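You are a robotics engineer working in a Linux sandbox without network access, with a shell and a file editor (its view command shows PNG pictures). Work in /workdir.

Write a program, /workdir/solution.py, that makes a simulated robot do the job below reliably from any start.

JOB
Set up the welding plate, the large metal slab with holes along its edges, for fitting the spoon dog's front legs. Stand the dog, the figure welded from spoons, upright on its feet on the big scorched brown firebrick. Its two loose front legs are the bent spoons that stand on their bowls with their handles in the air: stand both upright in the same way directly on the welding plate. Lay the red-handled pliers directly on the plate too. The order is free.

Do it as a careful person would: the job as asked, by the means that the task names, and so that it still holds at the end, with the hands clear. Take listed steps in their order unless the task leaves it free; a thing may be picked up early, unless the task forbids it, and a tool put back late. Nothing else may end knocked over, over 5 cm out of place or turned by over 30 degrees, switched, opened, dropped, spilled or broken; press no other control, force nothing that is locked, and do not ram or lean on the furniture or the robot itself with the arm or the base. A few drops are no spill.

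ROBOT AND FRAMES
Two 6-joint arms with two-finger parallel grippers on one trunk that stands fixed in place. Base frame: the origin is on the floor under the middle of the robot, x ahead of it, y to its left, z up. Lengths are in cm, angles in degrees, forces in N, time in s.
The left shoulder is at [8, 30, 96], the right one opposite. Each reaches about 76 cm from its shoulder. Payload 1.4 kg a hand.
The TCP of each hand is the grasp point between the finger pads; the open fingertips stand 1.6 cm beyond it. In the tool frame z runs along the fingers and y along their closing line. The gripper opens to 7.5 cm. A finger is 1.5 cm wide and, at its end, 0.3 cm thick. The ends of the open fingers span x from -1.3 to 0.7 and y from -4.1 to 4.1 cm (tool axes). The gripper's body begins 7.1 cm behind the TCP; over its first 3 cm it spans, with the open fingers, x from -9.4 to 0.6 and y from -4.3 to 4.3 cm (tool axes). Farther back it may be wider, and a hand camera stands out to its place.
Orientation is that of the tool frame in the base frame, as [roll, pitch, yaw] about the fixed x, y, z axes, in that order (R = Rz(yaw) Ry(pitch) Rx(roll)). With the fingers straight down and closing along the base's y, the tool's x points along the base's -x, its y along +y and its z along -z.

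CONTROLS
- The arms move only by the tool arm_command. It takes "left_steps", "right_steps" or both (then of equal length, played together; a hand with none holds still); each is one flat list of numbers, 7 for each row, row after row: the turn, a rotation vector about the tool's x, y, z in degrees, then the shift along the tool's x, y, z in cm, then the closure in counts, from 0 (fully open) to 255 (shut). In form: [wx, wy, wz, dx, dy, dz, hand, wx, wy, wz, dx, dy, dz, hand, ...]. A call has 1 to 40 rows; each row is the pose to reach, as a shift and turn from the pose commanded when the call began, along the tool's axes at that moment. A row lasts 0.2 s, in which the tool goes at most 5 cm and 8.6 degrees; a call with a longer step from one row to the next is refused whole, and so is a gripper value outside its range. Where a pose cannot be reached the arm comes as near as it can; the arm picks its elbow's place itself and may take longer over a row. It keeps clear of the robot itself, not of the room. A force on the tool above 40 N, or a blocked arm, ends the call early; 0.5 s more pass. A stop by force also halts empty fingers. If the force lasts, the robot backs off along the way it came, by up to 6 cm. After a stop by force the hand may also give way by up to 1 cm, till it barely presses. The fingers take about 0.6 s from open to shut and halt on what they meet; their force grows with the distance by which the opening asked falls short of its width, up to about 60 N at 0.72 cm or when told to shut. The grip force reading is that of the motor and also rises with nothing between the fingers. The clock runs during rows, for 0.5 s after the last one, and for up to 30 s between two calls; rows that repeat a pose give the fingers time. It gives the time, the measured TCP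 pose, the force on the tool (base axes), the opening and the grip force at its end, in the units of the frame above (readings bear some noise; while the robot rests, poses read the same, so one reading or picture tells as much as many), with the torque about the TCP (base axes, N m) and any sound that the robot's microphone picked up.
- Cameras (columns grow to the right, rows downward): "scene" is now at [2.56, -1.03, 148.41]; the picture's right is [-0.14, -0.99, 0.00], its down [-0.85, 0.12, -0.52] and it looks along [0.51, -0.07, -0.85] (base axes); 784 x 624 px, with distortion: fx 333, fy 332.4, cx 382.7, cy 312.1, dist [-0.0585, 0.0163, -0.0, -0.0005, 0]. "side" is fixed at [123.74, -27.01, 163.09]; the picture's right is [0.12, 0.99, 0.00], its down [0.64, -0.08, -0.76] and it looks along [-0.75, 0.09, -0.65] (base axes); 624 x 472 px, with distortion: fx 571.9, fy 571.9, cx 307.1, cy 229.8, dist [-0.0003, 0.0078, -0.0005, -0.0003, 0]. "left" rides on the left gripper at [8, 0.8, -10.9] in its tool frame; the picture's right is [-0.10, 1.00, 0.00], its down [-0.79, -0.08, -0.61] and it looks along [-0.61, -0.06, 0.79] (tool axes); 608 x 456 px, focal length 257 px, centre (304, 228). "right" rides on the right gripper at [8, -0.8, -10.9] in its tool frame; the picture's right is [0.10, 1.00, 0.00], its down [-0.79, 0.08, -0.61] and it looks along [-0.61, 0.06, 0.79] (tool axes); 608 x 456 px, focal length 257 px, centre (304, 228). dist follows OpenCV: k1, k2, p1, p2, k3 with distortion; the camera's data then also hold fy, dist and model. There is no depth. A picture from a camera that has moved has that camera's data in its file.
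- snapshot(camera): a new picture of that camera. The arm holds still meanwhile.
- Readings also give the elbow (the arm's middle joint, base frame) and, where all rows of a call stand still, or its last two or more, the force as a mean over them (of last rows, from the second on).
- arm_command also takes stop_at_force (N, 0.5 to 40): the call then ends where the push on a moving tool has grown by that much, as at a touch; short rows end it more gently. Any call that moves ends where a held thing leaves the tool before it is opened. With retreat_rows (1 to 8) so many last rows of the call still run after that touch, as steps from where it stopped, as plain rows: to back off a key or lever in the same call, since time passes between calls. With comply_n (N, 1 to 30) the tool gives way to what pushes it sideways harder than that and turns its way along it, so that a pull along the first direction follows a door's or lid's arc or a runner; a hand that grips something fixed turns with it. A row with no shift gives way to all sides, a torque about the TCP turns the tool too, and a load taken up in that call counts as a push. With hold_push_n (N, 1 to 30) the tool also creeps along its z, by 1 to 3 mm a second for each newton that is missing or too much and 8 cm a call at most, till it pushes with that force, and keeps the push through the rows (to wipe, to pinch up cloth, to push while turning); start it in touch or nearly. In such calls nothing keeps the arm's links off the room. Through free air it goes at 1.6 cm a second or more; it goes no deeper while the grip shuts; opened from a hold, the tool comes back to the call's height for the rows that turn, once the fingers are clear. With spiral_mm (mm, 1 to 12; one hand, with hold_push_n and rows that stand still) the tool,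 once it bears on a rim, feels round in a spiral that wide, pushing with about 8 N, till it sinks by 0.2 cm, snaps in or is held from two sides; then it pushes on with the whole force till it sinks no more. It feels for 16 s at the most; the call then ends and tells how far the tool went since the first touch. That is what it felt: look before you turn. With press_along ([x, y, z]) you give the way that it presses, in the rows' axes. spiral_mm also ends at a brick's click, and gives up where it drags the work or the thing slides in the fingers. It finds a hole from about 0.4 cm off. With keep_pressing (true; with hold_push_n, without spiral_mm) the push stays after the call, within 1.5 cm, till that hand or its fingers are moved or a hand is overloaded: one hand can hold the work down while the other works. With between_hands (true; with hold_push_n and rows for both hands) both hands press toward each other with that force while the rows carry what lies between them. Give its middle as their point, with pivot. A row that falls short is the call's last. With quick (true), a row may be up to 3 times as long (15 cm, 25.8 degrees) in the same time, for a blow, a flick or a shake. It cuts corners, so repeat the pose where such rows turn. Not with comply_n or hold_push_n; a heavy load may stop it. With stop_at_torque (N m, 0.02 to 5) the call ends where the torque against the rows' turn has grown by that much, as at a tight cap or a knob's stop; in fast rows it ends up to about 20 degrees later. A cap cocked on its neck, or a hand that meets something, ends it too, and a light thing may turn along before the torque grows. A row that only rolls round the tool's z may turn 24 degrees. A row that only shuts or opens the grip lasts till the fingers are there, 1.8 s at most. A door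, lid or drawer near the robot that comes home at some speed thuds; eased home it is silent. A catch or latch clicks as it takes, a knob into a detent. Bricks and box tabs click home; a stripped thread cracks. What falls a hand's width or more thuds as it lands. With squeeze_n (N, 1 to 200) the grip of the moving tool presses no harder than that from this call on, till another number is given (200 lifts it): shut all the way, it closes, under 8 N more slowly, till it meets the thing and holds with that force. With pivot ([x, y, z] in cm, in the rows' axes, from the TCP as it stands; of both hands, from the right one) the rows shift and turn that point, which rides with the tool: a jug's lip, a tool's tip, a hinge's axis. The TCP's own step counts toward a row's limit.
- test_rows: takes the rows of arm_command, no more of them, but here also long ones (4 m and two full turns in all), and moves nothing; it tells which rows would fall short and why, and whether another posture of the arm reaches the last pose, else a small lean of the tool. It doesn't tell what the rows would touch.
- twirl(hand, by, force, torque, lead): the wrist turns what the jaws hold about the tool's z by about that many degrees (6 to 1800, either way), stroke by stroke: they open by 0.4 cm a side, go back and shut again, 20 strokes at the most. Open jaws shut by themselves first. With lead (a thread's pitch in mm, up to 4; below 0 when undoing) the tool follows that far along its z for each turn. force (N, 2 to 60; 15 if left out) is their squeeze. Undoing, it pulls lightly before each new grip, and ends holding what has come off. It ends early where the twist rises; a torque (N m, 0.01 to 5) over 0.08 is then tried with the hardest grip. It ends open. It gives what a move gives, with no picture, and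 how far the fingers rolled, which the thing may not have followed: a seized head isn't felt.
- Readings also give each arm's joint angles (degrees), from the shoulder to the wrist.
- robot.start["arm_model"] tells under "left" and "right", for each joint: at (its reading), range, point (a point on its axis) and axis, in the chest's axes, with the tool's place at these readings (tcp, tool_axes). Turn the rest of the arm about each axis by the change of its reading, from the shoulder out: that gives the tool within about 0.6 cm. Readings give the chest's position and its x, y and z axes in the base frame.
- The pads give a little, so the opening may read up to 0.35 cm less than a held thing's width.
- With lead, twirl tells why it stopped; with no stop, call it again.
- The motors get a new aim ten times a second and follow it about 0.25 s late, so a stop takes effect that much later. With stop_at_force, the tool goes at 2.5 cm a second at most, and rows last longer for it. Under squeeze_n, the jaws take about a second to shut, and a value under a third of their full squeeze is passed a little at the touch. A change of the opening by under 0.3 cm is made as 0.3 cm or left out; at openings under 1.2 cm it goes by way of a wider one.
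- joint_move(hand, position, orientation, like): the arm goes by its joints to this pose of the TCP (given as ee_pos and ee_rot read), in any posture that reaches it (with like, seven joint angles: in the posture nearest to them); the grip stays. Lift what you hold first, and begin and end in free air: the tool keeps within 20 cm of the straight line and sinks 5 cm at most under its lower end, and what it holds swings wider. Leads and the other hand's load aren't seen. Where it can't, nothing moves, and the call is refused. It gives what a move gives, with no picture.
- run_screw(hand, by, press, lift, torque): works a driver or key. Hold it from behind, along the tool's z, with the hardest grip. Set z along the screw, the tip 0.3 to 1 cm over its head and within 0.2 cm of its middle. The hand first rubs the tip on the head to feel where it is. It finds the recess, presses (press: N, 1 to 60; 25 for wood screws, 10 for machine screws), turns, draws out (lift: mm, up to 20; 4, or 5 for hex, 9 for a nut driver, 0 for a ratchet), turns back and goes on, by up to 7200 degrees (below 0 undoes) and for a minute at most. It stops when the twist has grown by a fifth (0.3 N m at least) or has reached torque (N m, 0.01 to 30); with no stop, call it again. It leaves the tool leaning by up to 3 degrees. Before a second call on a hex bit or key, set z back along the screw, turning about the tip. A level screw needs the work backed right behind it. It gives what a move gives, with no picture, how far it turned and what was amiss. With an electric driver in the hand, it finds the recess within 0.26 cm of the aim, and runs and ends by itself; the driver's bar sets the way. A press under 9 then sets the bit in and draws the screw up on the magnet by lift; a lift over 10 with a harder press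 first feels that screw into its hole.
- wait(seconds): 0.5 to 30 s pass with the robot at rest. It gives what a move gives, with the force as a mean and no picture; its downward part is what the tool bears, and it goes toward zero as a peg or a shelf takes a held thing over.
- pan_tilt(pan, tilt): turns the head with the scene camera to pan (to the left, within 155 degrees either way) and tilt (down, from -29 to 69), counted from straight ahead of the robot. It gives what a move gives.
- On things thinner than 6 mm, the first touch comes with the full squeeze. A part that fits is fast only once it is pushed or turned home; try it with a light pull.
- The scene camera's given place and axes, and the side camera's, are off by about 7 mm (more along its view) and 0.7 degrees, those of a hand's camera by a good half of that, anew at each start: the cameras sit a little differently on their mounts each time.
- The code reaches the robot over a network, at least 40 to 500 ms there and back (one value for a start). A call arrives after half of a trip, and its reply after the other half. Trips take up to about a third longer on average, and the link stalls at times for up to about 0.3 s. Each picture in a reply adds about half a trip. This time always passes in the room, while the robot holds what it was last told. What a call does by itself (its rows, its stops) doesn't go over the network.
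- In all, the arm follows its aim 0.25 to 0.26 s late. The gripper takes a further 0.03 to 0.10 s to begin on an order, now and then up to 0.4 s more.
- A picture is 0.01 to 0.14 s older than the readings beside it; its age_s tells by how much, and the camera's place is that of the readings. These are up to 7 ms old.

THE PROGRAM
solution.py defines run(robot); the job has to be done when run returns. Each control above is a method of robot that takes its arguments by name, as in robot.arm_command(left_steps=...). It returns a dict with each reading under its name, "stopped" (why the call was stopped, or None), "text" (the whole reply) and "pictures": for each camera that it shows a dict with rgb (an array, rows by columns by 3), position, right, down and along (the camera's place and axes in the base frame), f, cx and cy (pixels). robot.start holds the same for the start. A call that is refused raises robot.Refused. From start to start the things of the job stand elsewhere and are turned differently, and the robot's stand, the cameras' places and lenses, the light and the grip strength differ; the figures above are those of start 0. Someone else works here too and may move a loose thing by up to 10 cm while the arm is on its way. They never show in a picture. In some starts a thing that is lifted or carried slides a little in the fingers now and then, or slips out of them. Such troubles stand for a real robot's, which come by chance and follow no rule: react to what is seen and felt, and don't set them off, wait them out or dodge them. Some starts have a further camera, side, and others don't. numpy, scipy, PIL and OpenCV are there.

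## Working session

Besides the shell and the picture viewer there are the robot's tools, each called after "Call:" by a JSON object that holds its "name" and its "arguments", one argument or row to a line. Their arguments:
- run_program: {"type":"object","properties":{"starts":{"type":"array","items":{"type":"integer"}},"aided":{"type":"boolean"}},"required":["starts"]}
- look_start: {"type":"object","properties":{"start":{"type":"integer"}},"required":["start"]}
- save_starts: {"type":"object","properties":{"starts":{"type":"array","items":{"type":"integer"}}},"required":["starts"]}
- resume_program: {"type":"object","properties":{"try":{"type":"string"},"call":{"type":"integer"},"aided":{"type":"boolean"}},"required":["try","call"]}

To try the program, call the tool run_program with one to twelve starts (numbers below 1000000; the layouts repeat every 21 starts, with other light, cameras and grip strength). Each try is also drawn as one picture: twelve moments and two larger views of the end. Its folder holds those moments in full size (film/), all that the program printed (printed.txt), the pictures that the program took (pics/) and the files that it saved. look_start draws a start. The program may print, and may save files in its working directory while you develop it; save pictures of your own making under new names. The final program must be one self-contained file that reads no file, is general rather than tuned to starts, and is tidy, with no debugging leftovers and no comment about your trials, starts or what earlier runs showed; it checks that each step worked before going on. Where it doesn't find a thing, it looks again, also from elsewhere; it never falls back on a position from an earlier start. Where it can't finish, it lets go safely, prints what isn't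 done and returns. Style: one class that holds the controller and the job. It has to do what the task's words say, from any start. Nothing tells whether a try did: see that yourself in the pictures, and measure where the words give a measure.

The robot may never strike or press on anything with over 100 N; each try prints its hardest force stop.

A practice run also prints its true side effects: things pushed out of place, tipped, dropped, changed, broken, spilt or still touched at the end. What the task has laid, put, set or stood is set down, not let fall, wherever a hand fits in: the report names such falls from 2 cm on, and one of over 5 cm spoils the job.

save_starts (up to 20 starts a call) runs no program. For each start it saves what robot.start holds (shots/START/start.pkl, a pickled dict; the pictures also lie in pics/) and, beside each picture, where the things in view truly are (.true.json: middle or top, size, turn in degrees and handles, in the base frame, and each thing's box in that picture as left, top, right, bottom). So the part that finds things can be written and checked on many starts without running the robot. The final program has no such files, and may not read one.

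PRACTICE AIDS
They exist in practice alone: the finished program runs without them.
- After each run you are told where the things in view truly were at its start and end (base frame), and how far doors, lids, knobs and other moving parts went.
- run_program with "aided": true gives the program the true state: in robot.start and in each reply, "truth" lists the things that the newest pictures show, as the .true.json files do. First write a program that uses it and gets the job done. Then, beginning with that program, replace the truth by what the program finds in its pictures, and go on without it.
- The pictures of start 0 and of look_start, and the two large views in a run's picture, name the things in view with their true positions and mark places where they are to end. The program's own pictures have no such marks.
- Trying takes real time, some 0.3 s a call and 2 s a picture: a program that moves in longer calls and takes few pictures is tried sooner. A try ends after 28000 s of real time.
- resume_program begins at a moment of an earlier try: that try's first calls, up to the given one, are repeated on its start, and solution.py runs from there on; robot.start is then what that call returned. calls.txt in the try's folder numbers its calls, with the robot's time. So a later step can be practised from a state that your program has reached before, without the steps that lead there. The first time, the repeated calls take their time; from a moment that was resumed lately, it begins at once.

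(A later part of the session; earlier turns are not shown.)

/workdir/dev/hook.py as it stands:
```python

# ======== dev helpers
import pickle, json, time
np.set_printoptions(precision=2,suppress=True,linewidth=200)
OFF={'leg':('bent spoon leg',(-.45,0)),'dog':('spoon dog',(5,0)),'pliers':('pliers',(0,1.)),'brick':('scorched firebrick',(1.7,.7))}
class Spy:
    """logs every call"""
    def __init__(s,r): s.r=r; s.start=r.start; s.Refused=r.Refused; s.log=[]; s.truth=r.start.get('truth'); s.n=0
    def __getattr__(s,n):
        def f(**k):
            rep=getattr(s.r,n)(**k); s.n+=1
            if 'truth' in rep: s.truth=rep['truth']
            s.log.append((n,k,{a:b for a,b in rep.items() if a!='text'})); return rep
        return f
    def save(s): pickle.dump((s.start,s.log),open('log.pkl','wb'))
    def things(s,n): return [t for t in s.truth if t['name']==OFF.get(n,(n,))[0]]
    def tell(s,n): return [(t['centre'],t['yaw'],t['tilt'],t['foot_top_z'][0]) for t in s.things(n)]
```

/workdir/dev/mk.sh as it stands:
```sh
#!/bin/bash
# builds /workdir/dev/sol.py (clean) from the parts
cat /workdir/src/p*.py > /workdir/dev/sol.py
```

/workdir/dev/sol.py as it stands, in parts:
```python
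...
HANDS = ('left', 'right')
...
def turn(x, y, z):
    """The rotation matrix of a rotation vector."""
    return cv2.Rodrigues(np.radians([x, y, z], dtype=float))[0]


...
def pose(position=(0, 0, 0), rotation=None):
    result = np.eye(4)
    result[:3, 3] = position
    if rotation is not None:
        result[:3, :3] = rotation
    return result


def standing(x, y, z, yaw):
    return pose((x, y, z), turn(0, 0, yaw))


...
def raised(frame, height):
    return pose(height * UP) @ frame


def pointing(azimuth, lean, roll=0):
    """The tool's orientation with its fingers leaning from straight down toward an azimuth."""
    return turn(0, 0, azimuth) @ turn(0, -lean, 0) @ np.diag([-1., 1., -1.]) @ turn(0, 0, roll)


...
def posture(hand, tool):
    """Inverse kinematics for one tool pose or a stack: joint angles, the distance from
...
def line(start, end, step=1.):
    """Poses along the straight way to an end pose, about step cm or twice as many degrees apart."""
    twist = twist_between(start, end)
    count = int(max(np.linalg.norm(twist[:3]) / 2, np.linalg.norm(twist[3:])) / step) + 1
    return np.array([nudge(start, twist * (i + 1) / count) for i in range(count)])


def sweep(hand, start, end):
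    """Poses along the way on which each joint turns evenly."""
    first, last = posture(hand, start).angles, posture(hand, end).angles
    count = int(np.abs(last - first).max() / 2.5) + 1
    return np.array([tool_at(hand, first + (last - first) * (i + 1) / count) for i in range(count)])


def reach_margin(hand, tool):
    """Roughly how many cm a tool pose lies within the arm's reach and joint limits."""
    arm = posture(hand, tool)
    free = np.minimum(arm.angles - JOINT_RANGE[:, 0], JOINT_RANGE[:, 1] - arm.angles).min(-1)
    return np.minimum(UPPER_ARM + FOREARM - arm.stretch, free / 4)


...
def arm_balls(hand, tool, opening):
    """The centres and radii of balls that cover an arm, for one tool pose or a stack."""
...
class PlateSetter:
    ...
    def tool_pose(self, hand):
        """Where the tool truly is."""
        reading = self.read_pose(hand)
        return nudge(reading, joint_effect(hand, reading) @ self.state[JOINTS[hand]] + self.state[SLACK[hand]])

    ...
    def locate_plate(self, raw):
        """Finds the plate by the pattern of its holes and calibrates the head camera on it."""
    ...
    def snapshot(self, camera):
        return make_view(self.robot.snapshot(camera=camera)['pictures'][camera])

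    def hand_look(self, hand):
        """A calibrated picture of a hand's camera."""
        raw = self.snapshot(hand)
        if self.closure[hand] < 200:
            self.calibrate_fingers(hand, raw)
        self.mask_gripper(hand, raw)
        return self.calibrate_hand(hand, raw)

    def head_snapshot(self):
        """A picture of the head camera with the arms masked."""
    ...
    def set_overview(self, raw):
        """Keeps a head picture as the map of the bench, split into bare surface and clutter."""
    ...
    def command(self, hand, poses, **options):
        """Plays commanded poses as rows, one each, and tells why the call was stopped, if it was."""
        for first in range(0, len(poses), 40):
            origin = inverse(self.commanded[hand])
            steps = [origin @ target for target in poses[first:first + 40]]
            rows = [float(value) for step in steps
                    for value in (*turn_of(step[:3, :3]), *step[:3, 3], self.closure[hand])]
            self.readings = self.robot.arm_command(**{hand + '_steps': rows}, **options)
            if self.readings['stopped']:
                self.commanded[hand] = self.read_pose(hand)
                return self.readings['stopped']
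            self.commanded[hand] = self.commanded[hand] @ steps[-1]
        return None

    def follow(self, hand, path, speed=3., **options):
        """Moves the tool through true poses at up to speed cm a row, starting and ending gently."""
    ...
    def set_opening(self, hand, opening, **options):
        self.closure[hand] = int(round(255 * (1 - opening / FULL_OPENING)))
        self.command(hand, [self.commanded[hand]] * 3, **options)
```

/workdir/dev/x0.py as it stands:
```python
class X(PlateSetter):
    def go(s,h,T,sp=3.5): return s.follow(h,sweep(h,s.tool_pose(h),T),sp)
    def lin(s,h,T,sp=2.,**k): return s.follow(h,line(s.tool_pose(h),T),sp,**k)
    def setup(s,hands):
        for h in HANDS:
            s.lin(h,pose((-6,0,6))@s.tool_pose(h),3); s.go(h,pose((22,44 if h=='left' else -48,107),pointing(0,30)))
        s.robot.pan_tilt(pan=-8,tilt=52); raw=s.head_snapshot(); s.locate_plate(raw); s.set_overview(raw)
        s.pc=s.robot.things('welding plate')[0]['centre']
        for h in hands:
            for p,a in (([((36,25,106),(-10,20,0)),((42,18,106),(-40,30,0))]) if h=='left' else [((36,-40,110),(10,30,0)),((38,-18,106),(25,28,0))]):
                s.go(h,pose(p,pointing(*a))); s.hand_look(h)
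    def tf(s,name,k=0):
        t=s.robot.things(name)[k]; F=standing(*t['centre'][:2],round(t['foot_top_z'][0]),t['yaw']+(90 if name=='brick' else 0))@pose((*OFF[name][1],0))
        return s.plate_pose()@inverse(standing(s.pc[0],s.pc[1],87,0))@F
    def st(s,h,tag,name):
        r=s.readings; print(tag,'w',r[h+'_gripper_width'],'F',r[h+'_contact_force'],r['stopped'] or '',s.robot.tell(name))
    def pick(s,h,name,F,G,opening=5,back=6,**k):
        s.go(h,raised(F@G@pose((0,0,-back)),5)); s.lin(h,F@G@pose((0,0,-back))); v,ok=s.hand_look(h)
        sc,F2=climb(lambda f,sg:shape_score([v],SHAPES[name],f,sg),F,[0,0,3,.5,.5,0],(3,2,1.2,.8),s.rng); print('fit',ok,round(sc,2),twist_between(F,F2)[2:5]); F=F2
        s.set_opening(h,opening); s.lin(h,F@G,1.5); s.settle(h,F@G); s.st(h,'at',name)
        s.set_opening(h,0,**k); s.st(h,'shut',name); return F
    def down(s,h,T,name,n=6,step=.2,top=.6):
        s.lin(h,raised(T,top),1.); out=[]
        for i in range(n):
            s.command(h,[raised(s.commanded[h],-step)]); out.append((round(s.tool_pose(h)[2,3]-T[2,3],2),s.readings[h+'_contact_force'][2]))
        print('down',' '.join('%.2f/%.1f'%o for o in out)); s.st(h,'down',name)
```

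```bash
cd /workdir
cat > dev/x1.py <<'E'
def run(robot):
    r=Spy(robot); s=X(r); s.setup(['left']); h='left'
    def cyc(name,k,G,dst=None,opening=5):
        s.snapshot('scene'); F=s.tf(name,k); print(name,'margin',round(reach_margin(h,F@G),1))
        F=s.pick(h,name,F,G,opening=opening)
        s.lin(h,raised(F@G,5),1); s.snapshot('scene'); s.snapshot('side'); s.snapshot(h); s.st(h,'lifted',name)
        if dst is not None: F=pose(dst)@F; s.lin(h,raised(F@G,5))
        s.down(h,F@G,name,n=6); s.set_opening(h,min(opening,7)); s.lin(h,F@G@pose((0,0,-5))); s.lin(h,raised(s.tool_pose(h),8)); s.set_opening(h,7.5); s.snapshot('scene'); s.st(h,'away',name)
    s.go(h,pose((30,40,107),pointing(0,30)))
    s.snapshot('scene'); k=int(np.argmax([t['centre'][1] for t in r.things('leg')]))
    cyc('leg',k,pose((2.85,0,10.1),turn(0,-9.6,0)@pointing(90,30))@pose((0,0,.3)))
    s.snapshot('scene'); k=int(np.argmax([t['centre'][1] for t in r.things('leg')]))
    cyc('leg',k,pose((2.85,0,10.1),pointing(0,35))@pose((0,0,.3)),opening=4)
    cyc('pliers',0,pose((1,0,1.7),turn(-12,0,0)@pointing(0,33)),opening=7.5)
    cyc('pliers',0,pose((3.6,0,1.65),turn(-12,0,0)@pointing(0,33)),opening=5)
    r.save()
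E
cat dev/sol.py dev/hook.py dev/x0.py dev/x1.py > solution.py
cd dev; python3 -c "
from sol import *
F=standing(59.2,18.9,85,-90)
for a in (-12,0,12):
  G=pose((1,0,1.7),turn(a,0,0)@pointing(0,33)); print(a,reach_margin('left',F@G),posture('left',F@G).angles.round()); c,r=arm_balls('left',F@G,7.5); print((c[:,2]-r).round(1)[:19])
"
```

```text
-12 -6.069328564529776 [ -7.  76.  14.  98. -34.  82.]
[84.5 85.6 87.1 88.8 86.1 87.3 88.9 90.6 92.8 92.2 91.5 95.7 95.1 94.5
 95.9 98.7 93.7 92.  89. ]
0 -1.3949784418330893 [ -7.  74.  14.  87. -33.  81.]
[85.3 86.5 88.1 89.8 85.3 86.5 88.1 89.8 92.3 92.3 92.3 95.3 95.3 95.3
 96.2 99.  93.9 92.2 89.1]
12 3.4771817795775206 [ -8.  53.  56.  54. -31.  81.]
[86.1 87.3 88.9 90.6 84.5 85.6 87.1 88.8 91.5 92.2 92.8 94.5 95.1 95.7
 95.9 98.7 93.7 92.  89. ]
```

```bash
cd /workdir/dev; python3 -c "
from sol import *
for c in ((59.2,18.9),(64.2,18.9),(64.2,23.9),(59.2,13.9)):
  F=standing(*c,85,-90); print(c)
  for yaw in (0,10,20,30):
    print(yaw,[[round(float(reach_margin('left',F@pose((1.5,0,1.7),turn(0,0,yaw)@turn(a,0,0)@pointing(0,l)))),1) for a in (0,6,12)] for l in (25,32,39,45)])
"
```

```text
(59.2, 18.9)
0 [[-2.0, 0.5, 3.0], [-1.5, 0.9, 3.4], [-1.1, 1.3, 3.7], [-0.8, 1.5, 3.8]]
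10 [[-0.9, 1.4, 3.8], [0.1, 2.5, 4.8], [1.1, 3.4, 5.7], [1.9, 4.1, 6.3]]
20 [[0.1, 2.2, 4.4], [1.6, 3.8, 5.9], [3.1, 5.2, 7.3], [4.4, 6.4, 8.4]]
30 [[1.0, 2.8, 4.7], [3.0, 4.8, 6.7], [4.9, 6.7, 8.5], [6.6, 8.3, 10.1]]
(64.2, 18.9)
0 [[-6.8, -4.3, -1.8], [-6.3, -3.9, -1.4], [-5.9, -3.6, -1.2], [-5.7, -3.4, -1.1]]
10 [[-5.7, -3.3, -0.9], [-4.7, -2.4, -0.0], [-3.8, -1.5, 0.8], [-3.0, -0.8, 1.5]]
20 [[-4.7, -2.5, -0.4], [-3.2, -1.0, 1.1], [-1.7, 0.4, 2.5], [-0.5, 1.6, 3.6]]
30 [[-3.8, -1.9, -0.0], [-1.8, 0.0, 1.9], [0.1, 1.9, 3.7], [1.7, 3.5, 5.2]]
(64.2, 23.9)
0 [[-6.5, -4.0, -1.4], [-6.3, -3.8, -1.4], [-6.2, -3.8, -1.4], [-6.2, -3.9, -1.6]]
10 [[-5.4, -2.9, -0.5], [-4.6, -2.2, 0.2], [-4.0, -1.6, 0.7], [-3.5, -1.2, 1.1]]
20 [[-4.3, -2.1, 0.2], [-3.1, -0.8, 1.4], [-1.8, 0.4, 2.6], [-0.8, 1.3, 3.4]]
30 [[-3.4, -1.3, 0.7], [-1.6, 0.4, 2.4], [0.1, 2.1, 4.0], [1.6, 3.4, 5.3]]
(59.2, 13.9)
0 [[-2.7, -0.3, 2.1], [-2.0, 0.4, 2.8], [-1.3, 1.1, 3.4], [-0.7, 1.6, 3.8]]
10 [[-1.7, 0.6, 2.8], [-0.4, 1.8, 4.1], [0.9, 3.0, 5.2], [1.9, 4.0, 6.1]]
20 [[-0.8, 1.3, 3.3], [1.0, 3.0, 5.0], [2.8, 4.7, 6.7], [4.3, 6.1, 8.0]]
30 [[0.1, 1.8, 3.4], [2.2, 3.9, 5.6], [4.4, 6.1, 7.7], [6.3, 7.8, 9.4]]
```

```bash
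cd /workdir; head -22 dev/tab.txt | cut -c1-200
```

```text
== 0 ['scene', 'right', 'left', 'side'] [-8.2, 58.7] [39.44, 30.27, 88.82] [30.55, -30.24, 88.44] [-0.01, 0.0, 96.01] 333.0
    welding plate [53.8, -30.3, 86.0] [57.4, 30.9, 2.0] -90.0 0 [85.0, 87.0] 
    scorched firebrick [56.9, -8.2, 88.5] [19.2, 25.8, 3.0] -90.0 0 [87.0, 89.9] 
    spoon dog [58.6, -27.2, 96.2] [24.4, 10.4, 18.4] -152.0 0 [87.0, 105.4] 
    bent spoon leg [50.6, 11.9, 91.1] [7.7, 4.1, 12.1] 98.0 0 [85.0, 97.1] 
    bent spoon leg [46.5, 23.5, 91.1] [7.7, 4.1, 12.1] -89.0 0 [85.0, 97.1] 
    pliers [58.2, 18.9, 85.8] [17.3, 4.0, 1.6] -90.0 1 [84.8, 86.7] [[59.0, 22.9, 85.7]]
    earth clamp [41.3, 4.6, 86.2] [17.9, 1.8, 2.4] -90.0 0 [85.0, 87.4] 
    steel shim [43.6, -6.0, 87.3] [2.7, 1.1, 0.6] -98.0 0 [87.0, 87.6] 
    others ['earth clamp lever', 'spoon handle', 'teaspoon', 'top bench drawer']
== 1 ['scene', 'right', 'left', 'side'] [-8.3, 45.9] [39.82, 30.28, 88.46] [30.53, -30.0, 88.38] [-0.01, -0.01, 96.0] 424.1
    welding plate [53.8, -35.3, 86.0] [57.4, 30.9, 2.0] -90.0 0 [85.0, 87.0] 
    scorched firebrick [56.9, -13.2, 88.5] [19.2, 25.8, 3.0] -90.0 0 [87.0, 89.9] 
    spoon dog [58.6, -32.2, 96.2] [24.4, 10.4, 18.4] -152.0 0 [87.0, 105.4] 
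    bent spoon leg [51.9, 5.4, 91.1] [7.7, 4.1, 12.1] 99.0 0 [85.0, 97.1] 
    bent spoon leg [50.3, 15.8, 91.1] [7.7, 4.1, 12.1] -156.0 0 [85.0, 97.1] 
    pliers [58.2, 13.9, 85.8] [17.3, 4.0, 1.6] -90.0 1 [84.8, 86.7] [[59.0, 17.9, 85.7]]
    steel shim [43.6, -11.0, 87.3] [2.7, 1.1, 0.6] -98.0 0 [87.0, 87.6] 
    others ['spoon handle', 'spoon handle offcut', 'tablespoon', 'teaspoon', 'top bench drawer']
== 2 ['scene', 'right', 'left', 'side'] [-8.3, 59.7] [30.8, 30.01, 88.52] [30.81, -29.85, 88.43] [-0.0, -0.0, 96.0] 408.3
    welding plate [53.8, -25.3, 86.0] [57.4, 30.9, 2.0] -90.0 0 [85.0, 87.0] 
    scorched firebrick [56.9, -3.2, 88.5] [19.2, 25.8, 3.0] -90.0 0 [87.0, 89.9] 
```

```bash
cd /workdir; grep -E "^==|welding plate|bent spoon" dev/tab.txt | awk '/^==/{printf "\n%s ",$2} /welding/{printf "P%s%s ",$3,$4} /bent/{printf "L%s%s%s ",$4,$5,$10}' | head -22; echo
sed -i 's/pose((1,0,1.7),turn(-12,0,0)@pointing(0,33))/pose((.5,0,1.9),turn(0,0,18)@turn(10,0,0)@pointing(0,42))/; s/pose((3.6,0,1.65),turn(-12,0,0)@pointing(0,33)),opening=5/pose((3.8,0,1.6),turn(0,0,18)@turn(10,0,0)@pointing(0,42)),opening=5/' dev/x1.py; cat dev/sol.py dev/hook.py dev/x0.py dev/x1.py > solution.py
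```

```text
0 P[53.8,-30.3, L[50.6,11.9,98.0 L[46.5,23.5,-89.0 
1 P[53.8,-35.3, L[51.9,5.4,99.0 L[50.3,15.8,-156.0 
2 P[53.8,-25.3, L[51.0,16.6,104.0 L[46.7,27.8,33.0 
3 P[53.8,-30.3, L[51.0,10.4,81.0 L[47.9,21.7,-80.0 
4 P[58.8,-30.3, L[55.2,12.0,48.0 L[52.7,23.1,-101.0 
5 P[53.8,-30.3, L[49.8,11.1,41.0 L[47.9,21.7,-80.0 
6 P[53.8,-25.3, L[48.9,16.6,25.0 L[46.0,28.1,62.0 
7 P[53.8,-30.3, L[50.5,10.3,34.0 L[47.9,21.7,-80.0 
8 P[53.8,-30.3, L[49.9,13.6,-5.0 L[49.8,21.6,-151.0 
9 P[48.8,-25.3, L[45.0,17.2,-26.0 L[42.9,26.7,-80.0 
10 P[48.8,-30.3, L[47.6,14.5,-110.0 L[42.4,24.2,-30.0 
11 P[58.8,-25.3, L[54.9,16.8,36.0 L[54.9,25.4,165.0 
12 P[53.8,-30.3, L[52.6,14.5,-110.0 L[46.5,24.2,-2.0 
13 P[58.8,-30.3, L[55.3,11.9,55.0 L[52.9,21.7,-80.0 
14 P[53.8,-30.3, L[50.3,11.5,-11.0 L[47.9,21.7,-80.0 
15 P[53.8,-25.3, L[50.7,16.9,12.0 L[47.9,26.7,-80.0 
16 P[53.8,-30.3, L[50.0,11.1,35.0 L[47.9,21.7,-80.0 
17 P[53.8,-35.3, L[50.9,5.8,74.0 L[49.5,15.4,-177.0 
18 P[58.8,-25.3, L[54.5,17.4,21.0 L[50.7,30.4,-4.0 
19 P[53.8,-30.3, L[50.7,11.9,46.0 L[51.1,22.6,-172.0 
20 P[48.8,-35.3, L[46.7,6.8,79.0 L[42.9,16.7,-80.0 
```

```bash
cd /workdir; sed -i 's/F=pose(dst)@F; /F=F@standing(0,0,0,dst); /; s/pointing(90,30))@pose((0,0,.3)))/pointing(90,30))@pose((0,0,.3)),dst=60)/' dev/x1.py; cat dev/sol.py dev/hook.py dev/x0.py dev/x1.py > solution.py
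```

```text
(no output)
```

Call:
{"name": "run_program", "arguments": {
  "starts": [4],
  "aided": true
}}

```text
start 4: the program crashed; ended at 81 s after 61 calls; force stops 0; side effects: none; picture: runs/008_start4/film.png
truly, at the start (base frame, cm): spoon dog middle [63.6, -27.2, 96.2], turned -152.0 degrees; scorched firebrick middle [61.9, -8.2, 88.5], turned -90.0 degrees; bent spoon leg middle [55.2, 12.0, 91.1], turned 48.0 degrees; welding plate middle [58.8, -30.3, 86.0], turned -90.0 degrees; bent spoon leg middle [52.7, 23.1, 91.1], turned -101.0 degrees; pliers middle [63.2, 18.9, 85.8], turned -90.0 degrees; teaspoon middle [51.5, 36.0, 85.4], turned -90.0 degrees; teaspoon middle [59.9, 33.5, 85.4], turned -93.0 degrees; spoon handle middle [54.1, 47.5, 85.4], turned to 0.0 degrees (shut 0.0, open 90.0); teaspoon middle [64.7, 33.0, 85.4], turned -86.0 degrees; spoon handle middle [59.2, 46.5, 85.4], turned to 0.0 degrees (shut 0.0, open 90.0); earth clamp middle [46.3, 4.6, 86.2], turned -90.0 degrees; earth clamp lever middle [46.3, 5.0, 89.8], turned to -1.0 degrees (shut 0.0, open 22.0); top bench drawer middle [63.0, 25.2, 71.5], slid to 0.0 (shut 0.0, open 38.0); spoon handle middle [64.8, 46.5, 85.4], turned to 0.0 degrees (shut 0.0, open 90.0); steel shim middle [48.6, -6.0, 87.3], turned -98.0 degrees
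truly, at the end (base frame, cm): spoon dog middle [63.6, -27.2, 96.2], turned -152.0 degrees; scorched firebrick middle [61.9, -8.2, 88.5], turned -90.0 degrees; bent spoon leg middle [55.2, 12.0, 91.1], turned 48.0 degrees; welding plate middle [58.8, -30.3, 86.0], turned -90.0 degrees; bent spoon leg middle [54.3, 22.6, 91.1], turned -40.0 degrees; pliers middle [63.2, 18.9, 85.8], turned -90.0 degrees; teaspoon middle [51.5, 36.0, 85.4], turned -90.0 degrees; teaspoon middle [59.9, 33.5, 85.4], turned -93.0 degrees; teaspoon middle [64.7, 33.0, 85.4], turned -86.0 degrees; earth clamp lever middle [46.3, 5.0, 89.8], turned to -1.0 degrees (shut 0.0, open 22.0); earth clamp middle [46.3, 4.6, 86.2], turned -90.0 degrees; spoon handle middle [54.1, 47.5, 85.4], turned to 0.0 degrees (shut 0.0, open 90.0); spoon handle middle [59.2, 46.5, 85.4], turned to 0.0 degrees (shut 0.0, open 90.0); torch trigger middle [74.6, 34.7, 86.4], slid to -0.0 (shut 0.0, open 0.5); spoon handle middle [64.8, 46.5, 85.4], turned to 0.0 degrees (shut 0.0, open 90.0); welding torch middle [74.0, 33.6, 86.4], turned -90.0 degrees
truly, parts that move: spoon handle turns from 0 (shut) to 90 (open) degrees: 0 at the start, 0 to 0 on the way, 0 at the end; spoon handle turns from 0 (shut) to 90 (open) degrees: 0 at the start, 0 to 0 on the way, 0 at the end; earth clamp lever turns from 0 (shut) to 22 (open) degrees: -1 at the start, -1 to -1 on the way, -1 at the end; top bench drawer slides from 0 (shut) to 380 (open) mm: 0 at the start, 0 to 0 on the way, 0 at the end; spoon handle turns from 0 (shut) to 90 (open) degrees: 0 at the start, 0 to 0 on the way, 0 at the end; torch trigger slides from 0 (shut) to 5 (open) mm: -0 at the start, -0 to -0 on the way, -0 at the end; spoon handle turns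 from 0 (shut) to 90 (open) degrees: 0 at the start, 0 to 0 on the way, 0 at the end
w 7.49 F [-0.4, -0.1, 0.5]  [([55.2, 12.0, 91.1], 48.0, 0, 85.0), ([53.2, 22.7, 91.1], -41.0, 0, 85.0)]
leg margin 7.2
fit True 0.35 [-0.24  0.07  0.03]
at w 3.97 F [-2.6, 0.8, -0.6]  [([55.2, 12.0, 91.1], 48.0, 0, 85.0), ([53.2, 22.7, 91.1], -41.0, 0, 85.0)]
shut w 1.25 F [-4.7, 0.1, 0.6]  [([55.2, 12.0, 91.1], 48.0, 0, 85.0), ([53.3, 22.8, 91.1], -41.0, 1, 85.0)]
lifted w 1.25 F [5.0, -0.5, -1.0]  [([55.2, 12.0, 91.1], 48.0, 0, 85.0), ([53.9, 22.7, 94.9], -41.0, 2, 88.7)]
down 0.80/1.8 0.51/1.1 0.46/1.1 0.32/3.5 0.29/2.6 0.24/4.5
down w 1.25 F [2.6, 0.1, 4.5]  [([55.2, 12.0, 91.1], 48.0, 0, 85.0), ([54.3, 22.5, 91.2], -40.0, 3, 85.0)]
Traceback (most recent call last):
  File "solution.py", line 832, in run
    cyc('leg',k,pose((2.85,0,10.1),pointing(0,35))@pose((0,0,.3)),opening=4)
    ~~~^^^^^^^^^^^^^^^^^^^^^^^^^^^^^^^^^^^^^^^^^^^^^^^^^^^^^^^^^^^^^^^^^^^^^
  File "solution.py", line 827, in cyc
    s.down(h,F@G,name,n=6); s.set_opening(h,min(opening,7)); s.lin(h,F@G@pose((0,0,-5))); s.lin(h,raised(s.tool_pose(h),8)); s.set_opening(h,7.5); s.snapshot('scene'); s.st(h,'away',name)
                                                                                          ~~~~~^^^^^^^^^^^^^^^^^^^^^^^^^^^^
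  File "solution.py", line 796, in lin
    def lin(s,h,T,sp=2.,**k): return s.follow(h,line(s.tool_pose(h),T),sp,**k)
                                     ~~~~~~~~^^^^^^^^^^^^^^^^^^^^^^^^^^^^^^^^^
  File "solution.py", line 763, in follow
    return self.command(hand, [nudge(knots[i], twists[i] * (place - i)) for i, place in zip(starts, places)],
           ~~~~~~~~~~~~^^^^^^^^^^^^^^^^^^^^^^^^^^^^^^^^^^^^^^^^^^^^^^^^^^^^^^^^^^^^^^^^^^^^^^^^^^^^^^^^^^^^^^
  File "solution.py", line 745, in command
    self.readings = self.robot.arm_command(**{hand + '_steps': rows}, **options)
                    ~~~~~~~~~~~~~~~~~~~~~~^^^^^^^^^^^^^^^^^^^^^^^^^^^^^^^^^^^^^^
  File "solution.py", line 787, in f
    rep=getattr(s.r,n)(**k); s.n+=1
Refused: row 2 steps farther than a row can; nothing moved
```

```bash
cd /workdir; cat runs/008_start4/printed.txt | head -12; python3 - <<'E'
p='src/p7_motion.py'; t=open(p).read()
t=t.replace("self.commanded[hand] = self.commanded[hand] @ steps[-1]","self.commanded[hand] = poses[first + len(steps) - 1]")
open(p,'w').write(t)
E
dev/mk.sh; cat dev/sol.py dev/hook.py dev/x0.py dev/x1.py > solution.py
```

```text
leg margin 8.7
fit True 0.45 [ 0.63 -0.   -0.05]
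at w 4.99 F [-2.4, 1.0, -0.2]  [([55.2, 12.0, 91.1], 48.0, 0, 85.0), ([52.7, 23.1, 91.1], -101.0, 0, 85.0)]
shut w 0.1 F [-1.4, 1.5, 1.6]  [([55.2, 12.0, 91.1], 48.0, 0, 85.0), ([52.7, 23.0, 91.1], -101.0, 0, 85.0)]
lifted w 0.1 F [-4.3, 1.1, -2.2]  [([55.2, 12.0, 91.1], 48.0, 0, 85.0), ([52.4, 23.0, 95.7], -101.0, 1, 89.6)]
down 0.09/2.6 0.08/1.0 0.08/4.0 0.09/4.2 0.06/4.6 0.03/5.6
down w 0.1 F [5.9, -1.4, 5.6]  [([55.2, 12.0, 91.1], 48.0, 0, 85.0), ([53.2, 22.7, 91.1], -41.0, 1, 85.0)]
away w 7.49 F [-0.4, -0.1, 0.5]  [([55.2, 12.0, 91.1], 48.0, 0, 85.0), ([53.2, 22.7, 91.1], -41.0, 0, 85.0)]
leg margin 7.2
fit True 0.35 [-0.24  0.07  0.03]
at w 3.97 F [-2.6, 0.8, -0.6]  [([55.2, 12.0, 91.1], 48.0, 0, 85.0), ([53.2, 22.7, 91.1], -41.0, 0, 85.0)]
shut w 1.25 F [-4.7, 0.1, 0.6]  [([55.2, 12.0, 91.1], 48.0, 0, 85.0), ([53.3, 22.8, 91.1], -41.0, 1, 85.0)]
```

Call:
{"name": "run_program", "arguments": {
  "starts": [4],
  "aided": true
}}

```text
start 4: the program ran to its end; ended at 140 s after 113 calls; force stops 0; side effects: none; picture: runs/009_start4/film.png
truly, at the start (base frame, cm): spoon dog middle [63.6, -27.2, 96.2], turned -152.0 degrees; scorched firebrick middle [61.9, -8.2, 88.5], turned -90.0 degrees; bent spoon leg middle [55.2, 12.0, 91.1], turned 48.0 degrees; welding plate middle [58.8, -30.3, 86.0], turned -90.0 degrees; bent spoon leg middle [52.7, 23.1, 91.1], turned -101.0 degrees; pliers middle [63.2, 18.9, 85.8], turned -90.0 degrees; teaspoon middle [51.5, 36.0, 85.4], turned -90.0 degrees; teaspoon middle [59.9, 33.5, 85.4], turned -93.0 degrees; spoon handle middle [54.1, 47.5, 85.4], turned to 0.0 degrees (shut 0.0, open 90.0); teaspoon middle [64.7, 33.0, 85.4], turned -86.0 degrees; spoon handle middle [59.2, 46.5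, 85.4], turned to 0.0 degrees (shut 0.0, open 90.0); earth clamp middle [46.3, 4.6, 86.2], turned -90.0 degrees; earth clamp lever middle [46.3, 5.0, 89.8], turned to -1.0 degrees (shut 0.0, open 22.0); top bench drawer middle [63.0, 25.2, 71.5], slid to 0.0 (shut 0.0, open 38.0); spoon handle middle [64.8, 46.5, 85.4], turned to 0.0 degrees (shut 0.0, open 90.0); steel shim middle [48.6, -6.0, 87.3], turned -98.0 degrees
truly, at the end (base frame, cm): spoon dog middle [63.6, -27.2, 96.2], turned -152.0 degrees; scorched firebrick middle [61.9, -8.2, 88.5], turned -90.0 degrees; bent spoon leg middle [54.8, 11.6, 91.1], turned 49.0 degrees; welding plate middle [58.8, -30.3, 86.0], turned -90.0 degrees; bent spoon leg middle [52.8, 22.7, 91.1], turned -46.0 degrees; pliers middle [63.6, 18.1, 85.8], turned -60.0 degrees; earth clamp lever middle [46.3, 5.0, 89.8], turned to -1.0 degrees (shut 0.0, open 22.0); teaspoon middle [64.6, 33.1, 85.4], turned -92.0 degrees; teaspoon middle [59.9, 33.5, 85.4], turned -93.0 degrees; broken firebrick middle [79.9, 6.5, 88.1], turned -90.0 degrees; earth clamp middle [46.3, 4.6, 86.2], turned -90.0 degrees; torch trigger middle [74.6, 34.7, 86.4], slid to -0.0 (shut 0.0, open 0.5); steel block middle [80.0, 3.3, 86.2], turned -90.0 degrees; teaspoon middle [51.5, 36.0, 85.4], turned -90.0 degrees; welding torch middle [74.0, 33.6, 86.4], turned -90.0 degrees; steel test strip middle [85.5, 20.0, 85.1], turned -78.0 degrees
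truly, parts that move: spoon handle turns from 0 (shut) to 90 (open) degrees: 0 at the start, 0 to 0 on the way, 0 at the end; spoon handle turns from 0 (shut) to 90 (open) degrees: 0 at the start, 0 to 0 on the way, 0 at the end; earth clamp lever turns from 0 (shut) to 22 (open) degrees: -1 at the start, -1 to -1 on the way, -1 at the end; top bench drawer slides from 0 (shut) to 380 (open) mm: 0 at the start, 0 to 0 on the way, 0 at the end; spoon handle turns from 0 (shut) to 90 (open) degrees: 0 at the start, 0 to 0 on the way, 0 at the end; torch trigger slides from 0 (shut) to 5 (open) mm: -0 at the start, -0 to -0 on the way, -0 at the end; spoon handle turns from 0 (shut) to 90 (open) degrees: 0 at the start, 0 to 0 on the way, 0 at the end
leg margin 8.8
fit True 0.43 [ 0.24 -0.12 -0.02]
at w 4.99 F [-0.4, 0.9, 2.0]  [([55.2, 12.0, 91.1], 48.0, 0, 85.0), ([52.7, 23.1, 91.1], -101.0, 0, 85.0)]
shut w 0.1 F [-0.8, -0.4, 2.3]  [([55.2, 12.0, 91.1], 48.0, 0, 85.0), ([52.7, 23.0, 91.1], -101.0, 0, 85.0)]
lifted w 0.1 F [-5.4, 1.1, -2.8]  [([55.2, 12.0, 91.1], 48.0, 0, 85.0), ([52.5, 23.0, 95.8], -101.0, 1, 89.7)]
down 0.17/3.9 0.14/4.1 0.13/4.8 0.14/5.0 0.13/4.9 0.10/6.5
down w 0.1 F [6.4, -2.3, 6.5]  [([55.2, 12.0, 91.1], 48.0, 0, 85.0), ([53.0, 22.9, 91.1], -42.0, 0, 85.0)]
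away w 7.49 F [-0.5, 0.7, -0.1]  [([55.2, 12.0, 91.1], 48.0, 0, 85.0), ([53.0, 22.9, 91.1], -42.0, 0, 85.0)]
leg margin 7.4
fit True 0.45 [-0.34 -0.08  0.15]
at w 4.0 F [1.1, 0.1, 1.6]  [([55.2, 12.0, 91.1], 48.0, 0, 85.0), ([53.0, 22.9, 91.1], -42.0, 0, 85.0)]
shut w 1.25 F [-3.0, 0.8, 0.7]  [([55.2, 12.0, 91.1], 48.0, 0, 85.0), ([53.1, 22.9, 91.1], -42.0, 0, 85.0)]
lifted w 1.25 F [-11.0, 0.6, -4.4]  [([55.2, 12.0, 91.1], 48.0, 0, 85.0), ([52.9, 22.9, 96.2], -42.0, 0, 90.2)]
down 0.12/0.2 -0.08/1.7 -0.11/0.6 -0.11/3.3 -0.12/3.1 -0.15/1.9
down w 1.25 F [2.9, -0.3, 1.9]  [([55.2, 12.0, 91.1], 48.0, 0, 85.0), ([53.2, 22.9, 91.1], -42.0, 0, 85.0)]
away w 7.49 F [-0.8, -0.3, 0.4]  [([55.2, 12.0, 91.1], 48.0, 0, 85.0), ([53.1, 22.9, 91.1], -42.0, 0, 85.0)]
pliers margin 2.7
fit True 0.5 [ 0.22 -0.12  0.31]
at w 7.49 F [-4.9, 0.8, 3.3]  [([63.2, 18.9, 85.8], -90.0, 1, 84.8)]
shut w 4.74 F [3.2, 1.5, 6.6]  [([63.6, 18.9, 85.8], -88.0, 2, 84.9)]
lifted w 0.0 F [7.4, -0.3, 1.0] stopped in row 6 (left hand): the held thing left the tool; the commanded pose is now the measured one [([64.1, 19.0, 85.8], -76.0, 1, 84.9)]
down 0.80/-2.1 0.81/0.1 0.81/1.2 0.58/0.7 0.54/1.3 0.43/1.7
down w 0.0 F [3.8, 0.1, 1.7]  [([64.1, 19.0, 85.8], -76.0, 1, 84.9)]
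away w 7.49 F [-6.1, -0.5, -2.2]  [([62.2, 18.6, 85.8], -77.0, 1, 84.8)]
pliers margin 4.8
fit True 0.23 [ 1.72  0.25 -0.57]
at w 4.99 F [-5.6, 2.1, 2.1]  [([62.5, 18.2, 85.8], -72.0, 1, 84.8)]
shut w 0.0 F [-0.3, 0.1, 3.2]  [([63.4, 18.0, 85.8], -62.0, 0, 85.0)]
lifted w 0.0 F [0.3, 0.2, -1.5]  [([63.4, 18.0, 85.8], -62.0, 1, 84.8)]
down 1.46/1.0 1.45/0.7 1.22/0.8 1.14/2.0 1.10/1.8 0.73/1.7
down w 0.0 F [0.1, 1.0, 1.7]  [([63.4, 18.0, 85.8], -62.0, 1, 84.8)]
away w 7.46 F [4.4, -0.3, 1.0]  [([63.6, 18.1, 85.8], -60.0, 1, 84.8)]
```

```bash
cd /workdir; ls runs/009_start4/pics | grep png | tr '\n' ' '; ls runs/009_start4/film
```

```text
000_left.png 000_right.png 000_scene.png 000_side.png 007_scene.png 009_left.png 012_left.png 014_scene.png 015_scene.png 018_left.png 026_scene.png 027_side.png 028_left.png 044_scene.png 045_scene.png 046_scene.png 050_left.png 059_scene.png 060_side.png 061_left.png 075_scene.png 076_scene.png 079_left.png 088_scene.png 089_side.png 090_left.png 104_scene.png 105_scene.png 108_left.png 116_scene.png 117_side.png 118_left.png 132_scene.png 00_0s.png
01_16s.png
02_26s.png
03_47s.png
04_53s.png
05_64s.png
06_75s.png
07_85s.png
08_98s.png
09_112s.png
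10_133s.png
11_140s.png
```

```bash
cd /workdir; python3 -c "
import cv2,numpy as np
p='runs/009_start4/pics/'
f=lambda n: cv2.imread(p+n+'_left.png')[::-1,::-1]
cv2.imwrite('dev/v.png',np.vstack([np.hstack([f('028'),f('061')]),np.hstack([f('079'),f('090')])]))"
```

```text
(no output)
```

View /workdir/dev/v.png

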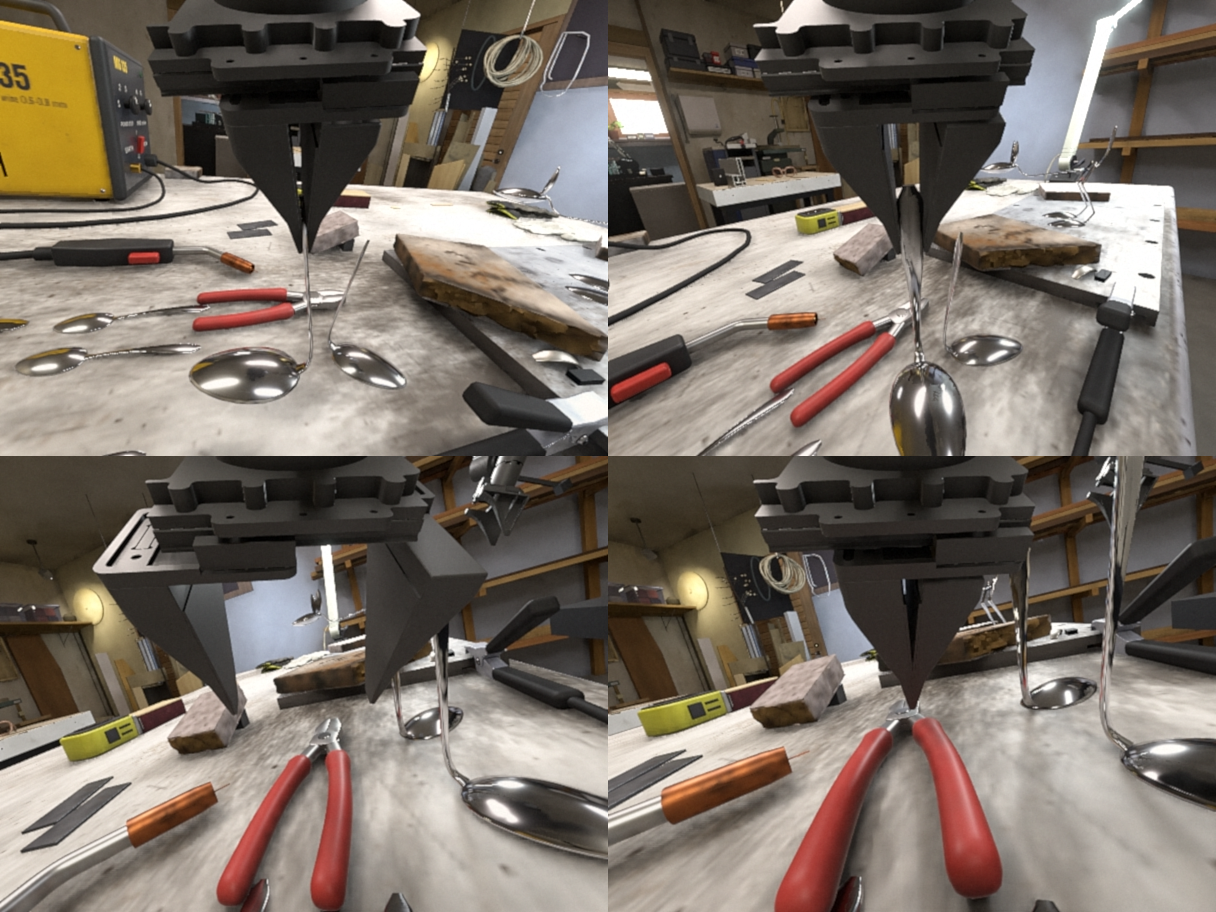

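```bash
cd /workdir
cat > dev/x1.py <<'E'
REST={'left':pose((36,36,110),pointing(-25,25)),'right':pose((36,-44,111),pointing(20,25))}
LOOKS={'left':[pose((38,24,109),pointing(-10,20)),pose((42,14,110),pointing(-45,30))],'right':[pose((38,-32,111),pointing(0,20)),pose((40,-16,111),pointing(35,30))]}
def run(robot):
    r=Spy(robot); s=X(r)
    for h in HANDS:
        T=s.tool_pose(h); up=pose((-4,0,8))@T; top=pose((-4,0,18))@T
        s.follow(h,np.concatenate([line(T,up),line(up,top),sweep(h,top,REST[h])]),3.5)
    r.pan_tilt(pan=-8,tilt=52); raw=s.head_snapshot(); ok=s.locate_plate(raw); s.set_overview(raw); out=[ok]
    for h in HANDS:
        for T in LOOKS[h]:
            s.go(h,T); out.append(s.hand_look(h)[1])
        s.go(h,REST[h])
    for h in HANDS: out.append(s.hand_look(h)[1])
    print(''.join('.' if o else 'X' for o in out)); r.save()
E
cat dev/sol.py dev/hook.py dev/x0.py dev/x1.py > solution.py; cat dev/t1.py; sed -n 1,47p dev/t2.py
```

```text
import sys,pickle,time,importlib
from util import show,truth,get,start
from sol import *
np.set_printoptions(precision=2,suppress=True,linewidth=200)
class Fake:
    def __init__(s,st): s.start=st
    def snapshot(s,camera): return s.next
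def replay(d,verbose=True):
    s=int(d.split('start')[1]); L=pickle.load(open(d+'/log.pkl','rb')); r=Fake(start(s)); j=PlateSetter(r); out=[]
    for e in L:
        r.next=e['reply']; j.readings=e['last']; t=time.time()
        if e['cam']=='scene':
            raw=j.head_snapshot(); ok=j.locate_plate(raw); j.set_overview(raw); out.append(('scene','a',None))
            if verbose: print(ok,j.state[:10],get(truth(s),'welding plate')[0]['centre'])
        else:
            h=e['cam']; j.closure[h]=255 if e['tag']=='g255' else 0
            old=j.state.copy(); v,ok=j.hand_look(h); out.append((h,e['tag'],v))
            T=j.read_pose(h); E=joint_effect(h,T)
            if verbose: print(h[0],e['tag'],ok,'jump',twist_between(nudge(T,E@old[JOINTS[h]]),j.tool_pose(h)),'mount',j.state[MOUNT[h]][3:],'%.1fs'%(time.time()-t))
    out[0]=('scene','a',j.head_view(j.overview,j.state))
    return j,out
if __name__=='__main__':
    j,out=replay(sys.argv[1]); print(j.state[:10]); print(j.state[10:].reshape(2,-1))
    im=j.overview.rgb.copy(); im[j.clutter>0]=(255,0,255); im[j.overview.hidden>0]//=2; im[j.overview.hidden>0,1]+=60
    v=out[4][2]; b=v.rgb.copy(); b[v.hidden>0,1]+=60
    show(np.hstack([cv2.resize(im[130:450,60:720],None,fx=1.425,fy=1.425),b]))
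from t1 import *
import os
def draw(view,name,frame,scale=3,pad=15,parts=None):
    eye=apply(inverse(frame),view.frame[:3,3]); e=outline(parts or SHAPES[name],eye,1.0*np.linalg.norm(eye)/view.focal[0],.3)
    px=project(view,apply(frame,e.points)); lo=np.maximum(px.min(0)-pad,0).astype(int); hi=np.minimum(px.max(0)+pad,view.rgb.shape[1::-1]).astype(int)
    if (hi-lo).min()<5: return np.zeros((10,10,3),np.uint8)
    im=cv2.resize(view.rgb[lo[1]:hi[1],lo[0]:hi[0]],None,fx=scale,fy=scale,interpolation=cv2.INTER_CUBIC)
    for p in (px-lo+.5)*scale-.5: cv2.circle(im,(int(round(p[0])),int(round(p[1]))),1,(0,255,0),-1)
    return im
def tile(ims,W=1800,H=None):
    if H: ims=[cv2.resize(i,None,fx=min(H/i.shape[0],2*H/i.shape[1]),fy=min(H/i.shape[0],2*H/i.shape[1]),interpolation=cv2.INTER_AREA) for i in ims]
    rows=[[]]
    for i in ims:
        if sum(a.shape[1] for a in rows[-1])+i.shape[1]>W: rows.append([])
        rows[-1].append(i)
    out=[]
    for r in rows:
        h=max(a.shape[0] for a in r); r=np.hstack([np.pad(a,((0,h-a.shape[0]),(0,0),(0,0))) for a in r]); out.append(np.pad(r,((0,0),(0,W-r.shape[1]),(0,0))))
    return np.vstack(out)
OFF={'leg':('bent spoon leg',(-.45,0)),'dog':('spoon dog',(5,0)),'pliers':('pliers',(0,1.)),'brick':('scorched firebrick',(1.7,.7))}
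def true_frames(T,name):
    n,o=OFF[name]
    return [standing(*t['centre'][:2],round(t['foot_top_z'][0]),t['yaw']+(90 if name=='brick' else 0))@pose((*o,0)) for t in get(T,n)]
def in_est(j,T,F):
    c=get(T,'welding plate')[0]['centre']; return j.plate_pose()@inverse(standing(c[0],c[1],87,0))@F
if __name__=='__main__':
    D=[]
    for d in['003_start0','004_start0','004_start2','004_start4','004_start8']:
        s=int(d.split('start')[1]); L=pickle.load(open(f'../runs/{d}/log.pkl','rb'))
        if 'last' not in L[0]:
            from util import toolof,Cam,rpy
            last=dict(start(s)); 
            for e in L[2:4]:
                p,R=toolof(Cam(e['reply']['pictures'][e['cam']]),e['cam']); last[e['cam']+'_ee_pos']=p; last[e['cam']+'_ee_rot']=rpy(R)
            last.pop('pictures')
            for e in L: e['last']=last
            pickle.dump(L[1:],open(f'../runs/{d}/log.pkl','wb')); L=L[1:]
        j,out=replay('../runs/'+d,False)
        # second pass with settled state
        views=[('scene','a',j.head_view(j.overview,j.state))]; rel=lambda v:v._replace(frame=inverse(j.plate_pose())@v.frame,cache={})
        views=[(a,b,rel(v)) for a,b,v in views]
        for e in L[1:]:
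            if str(e['tag']).startswith('g'): continue
            j.robot.next=e['reply']; j.readings=e['last']; j.closure[e['cam']]=0; v,ok=j.hand_look(e['cam'])
            if ok: views.append((e['cam'],e['tag'],rel(v)))
        D.append((s,[(a,b,tuple(v)) for a,b,v in views])); print(d,len(views),j.state[:10])
    pickle.dump(D,open('views.pkl','wb'))
```

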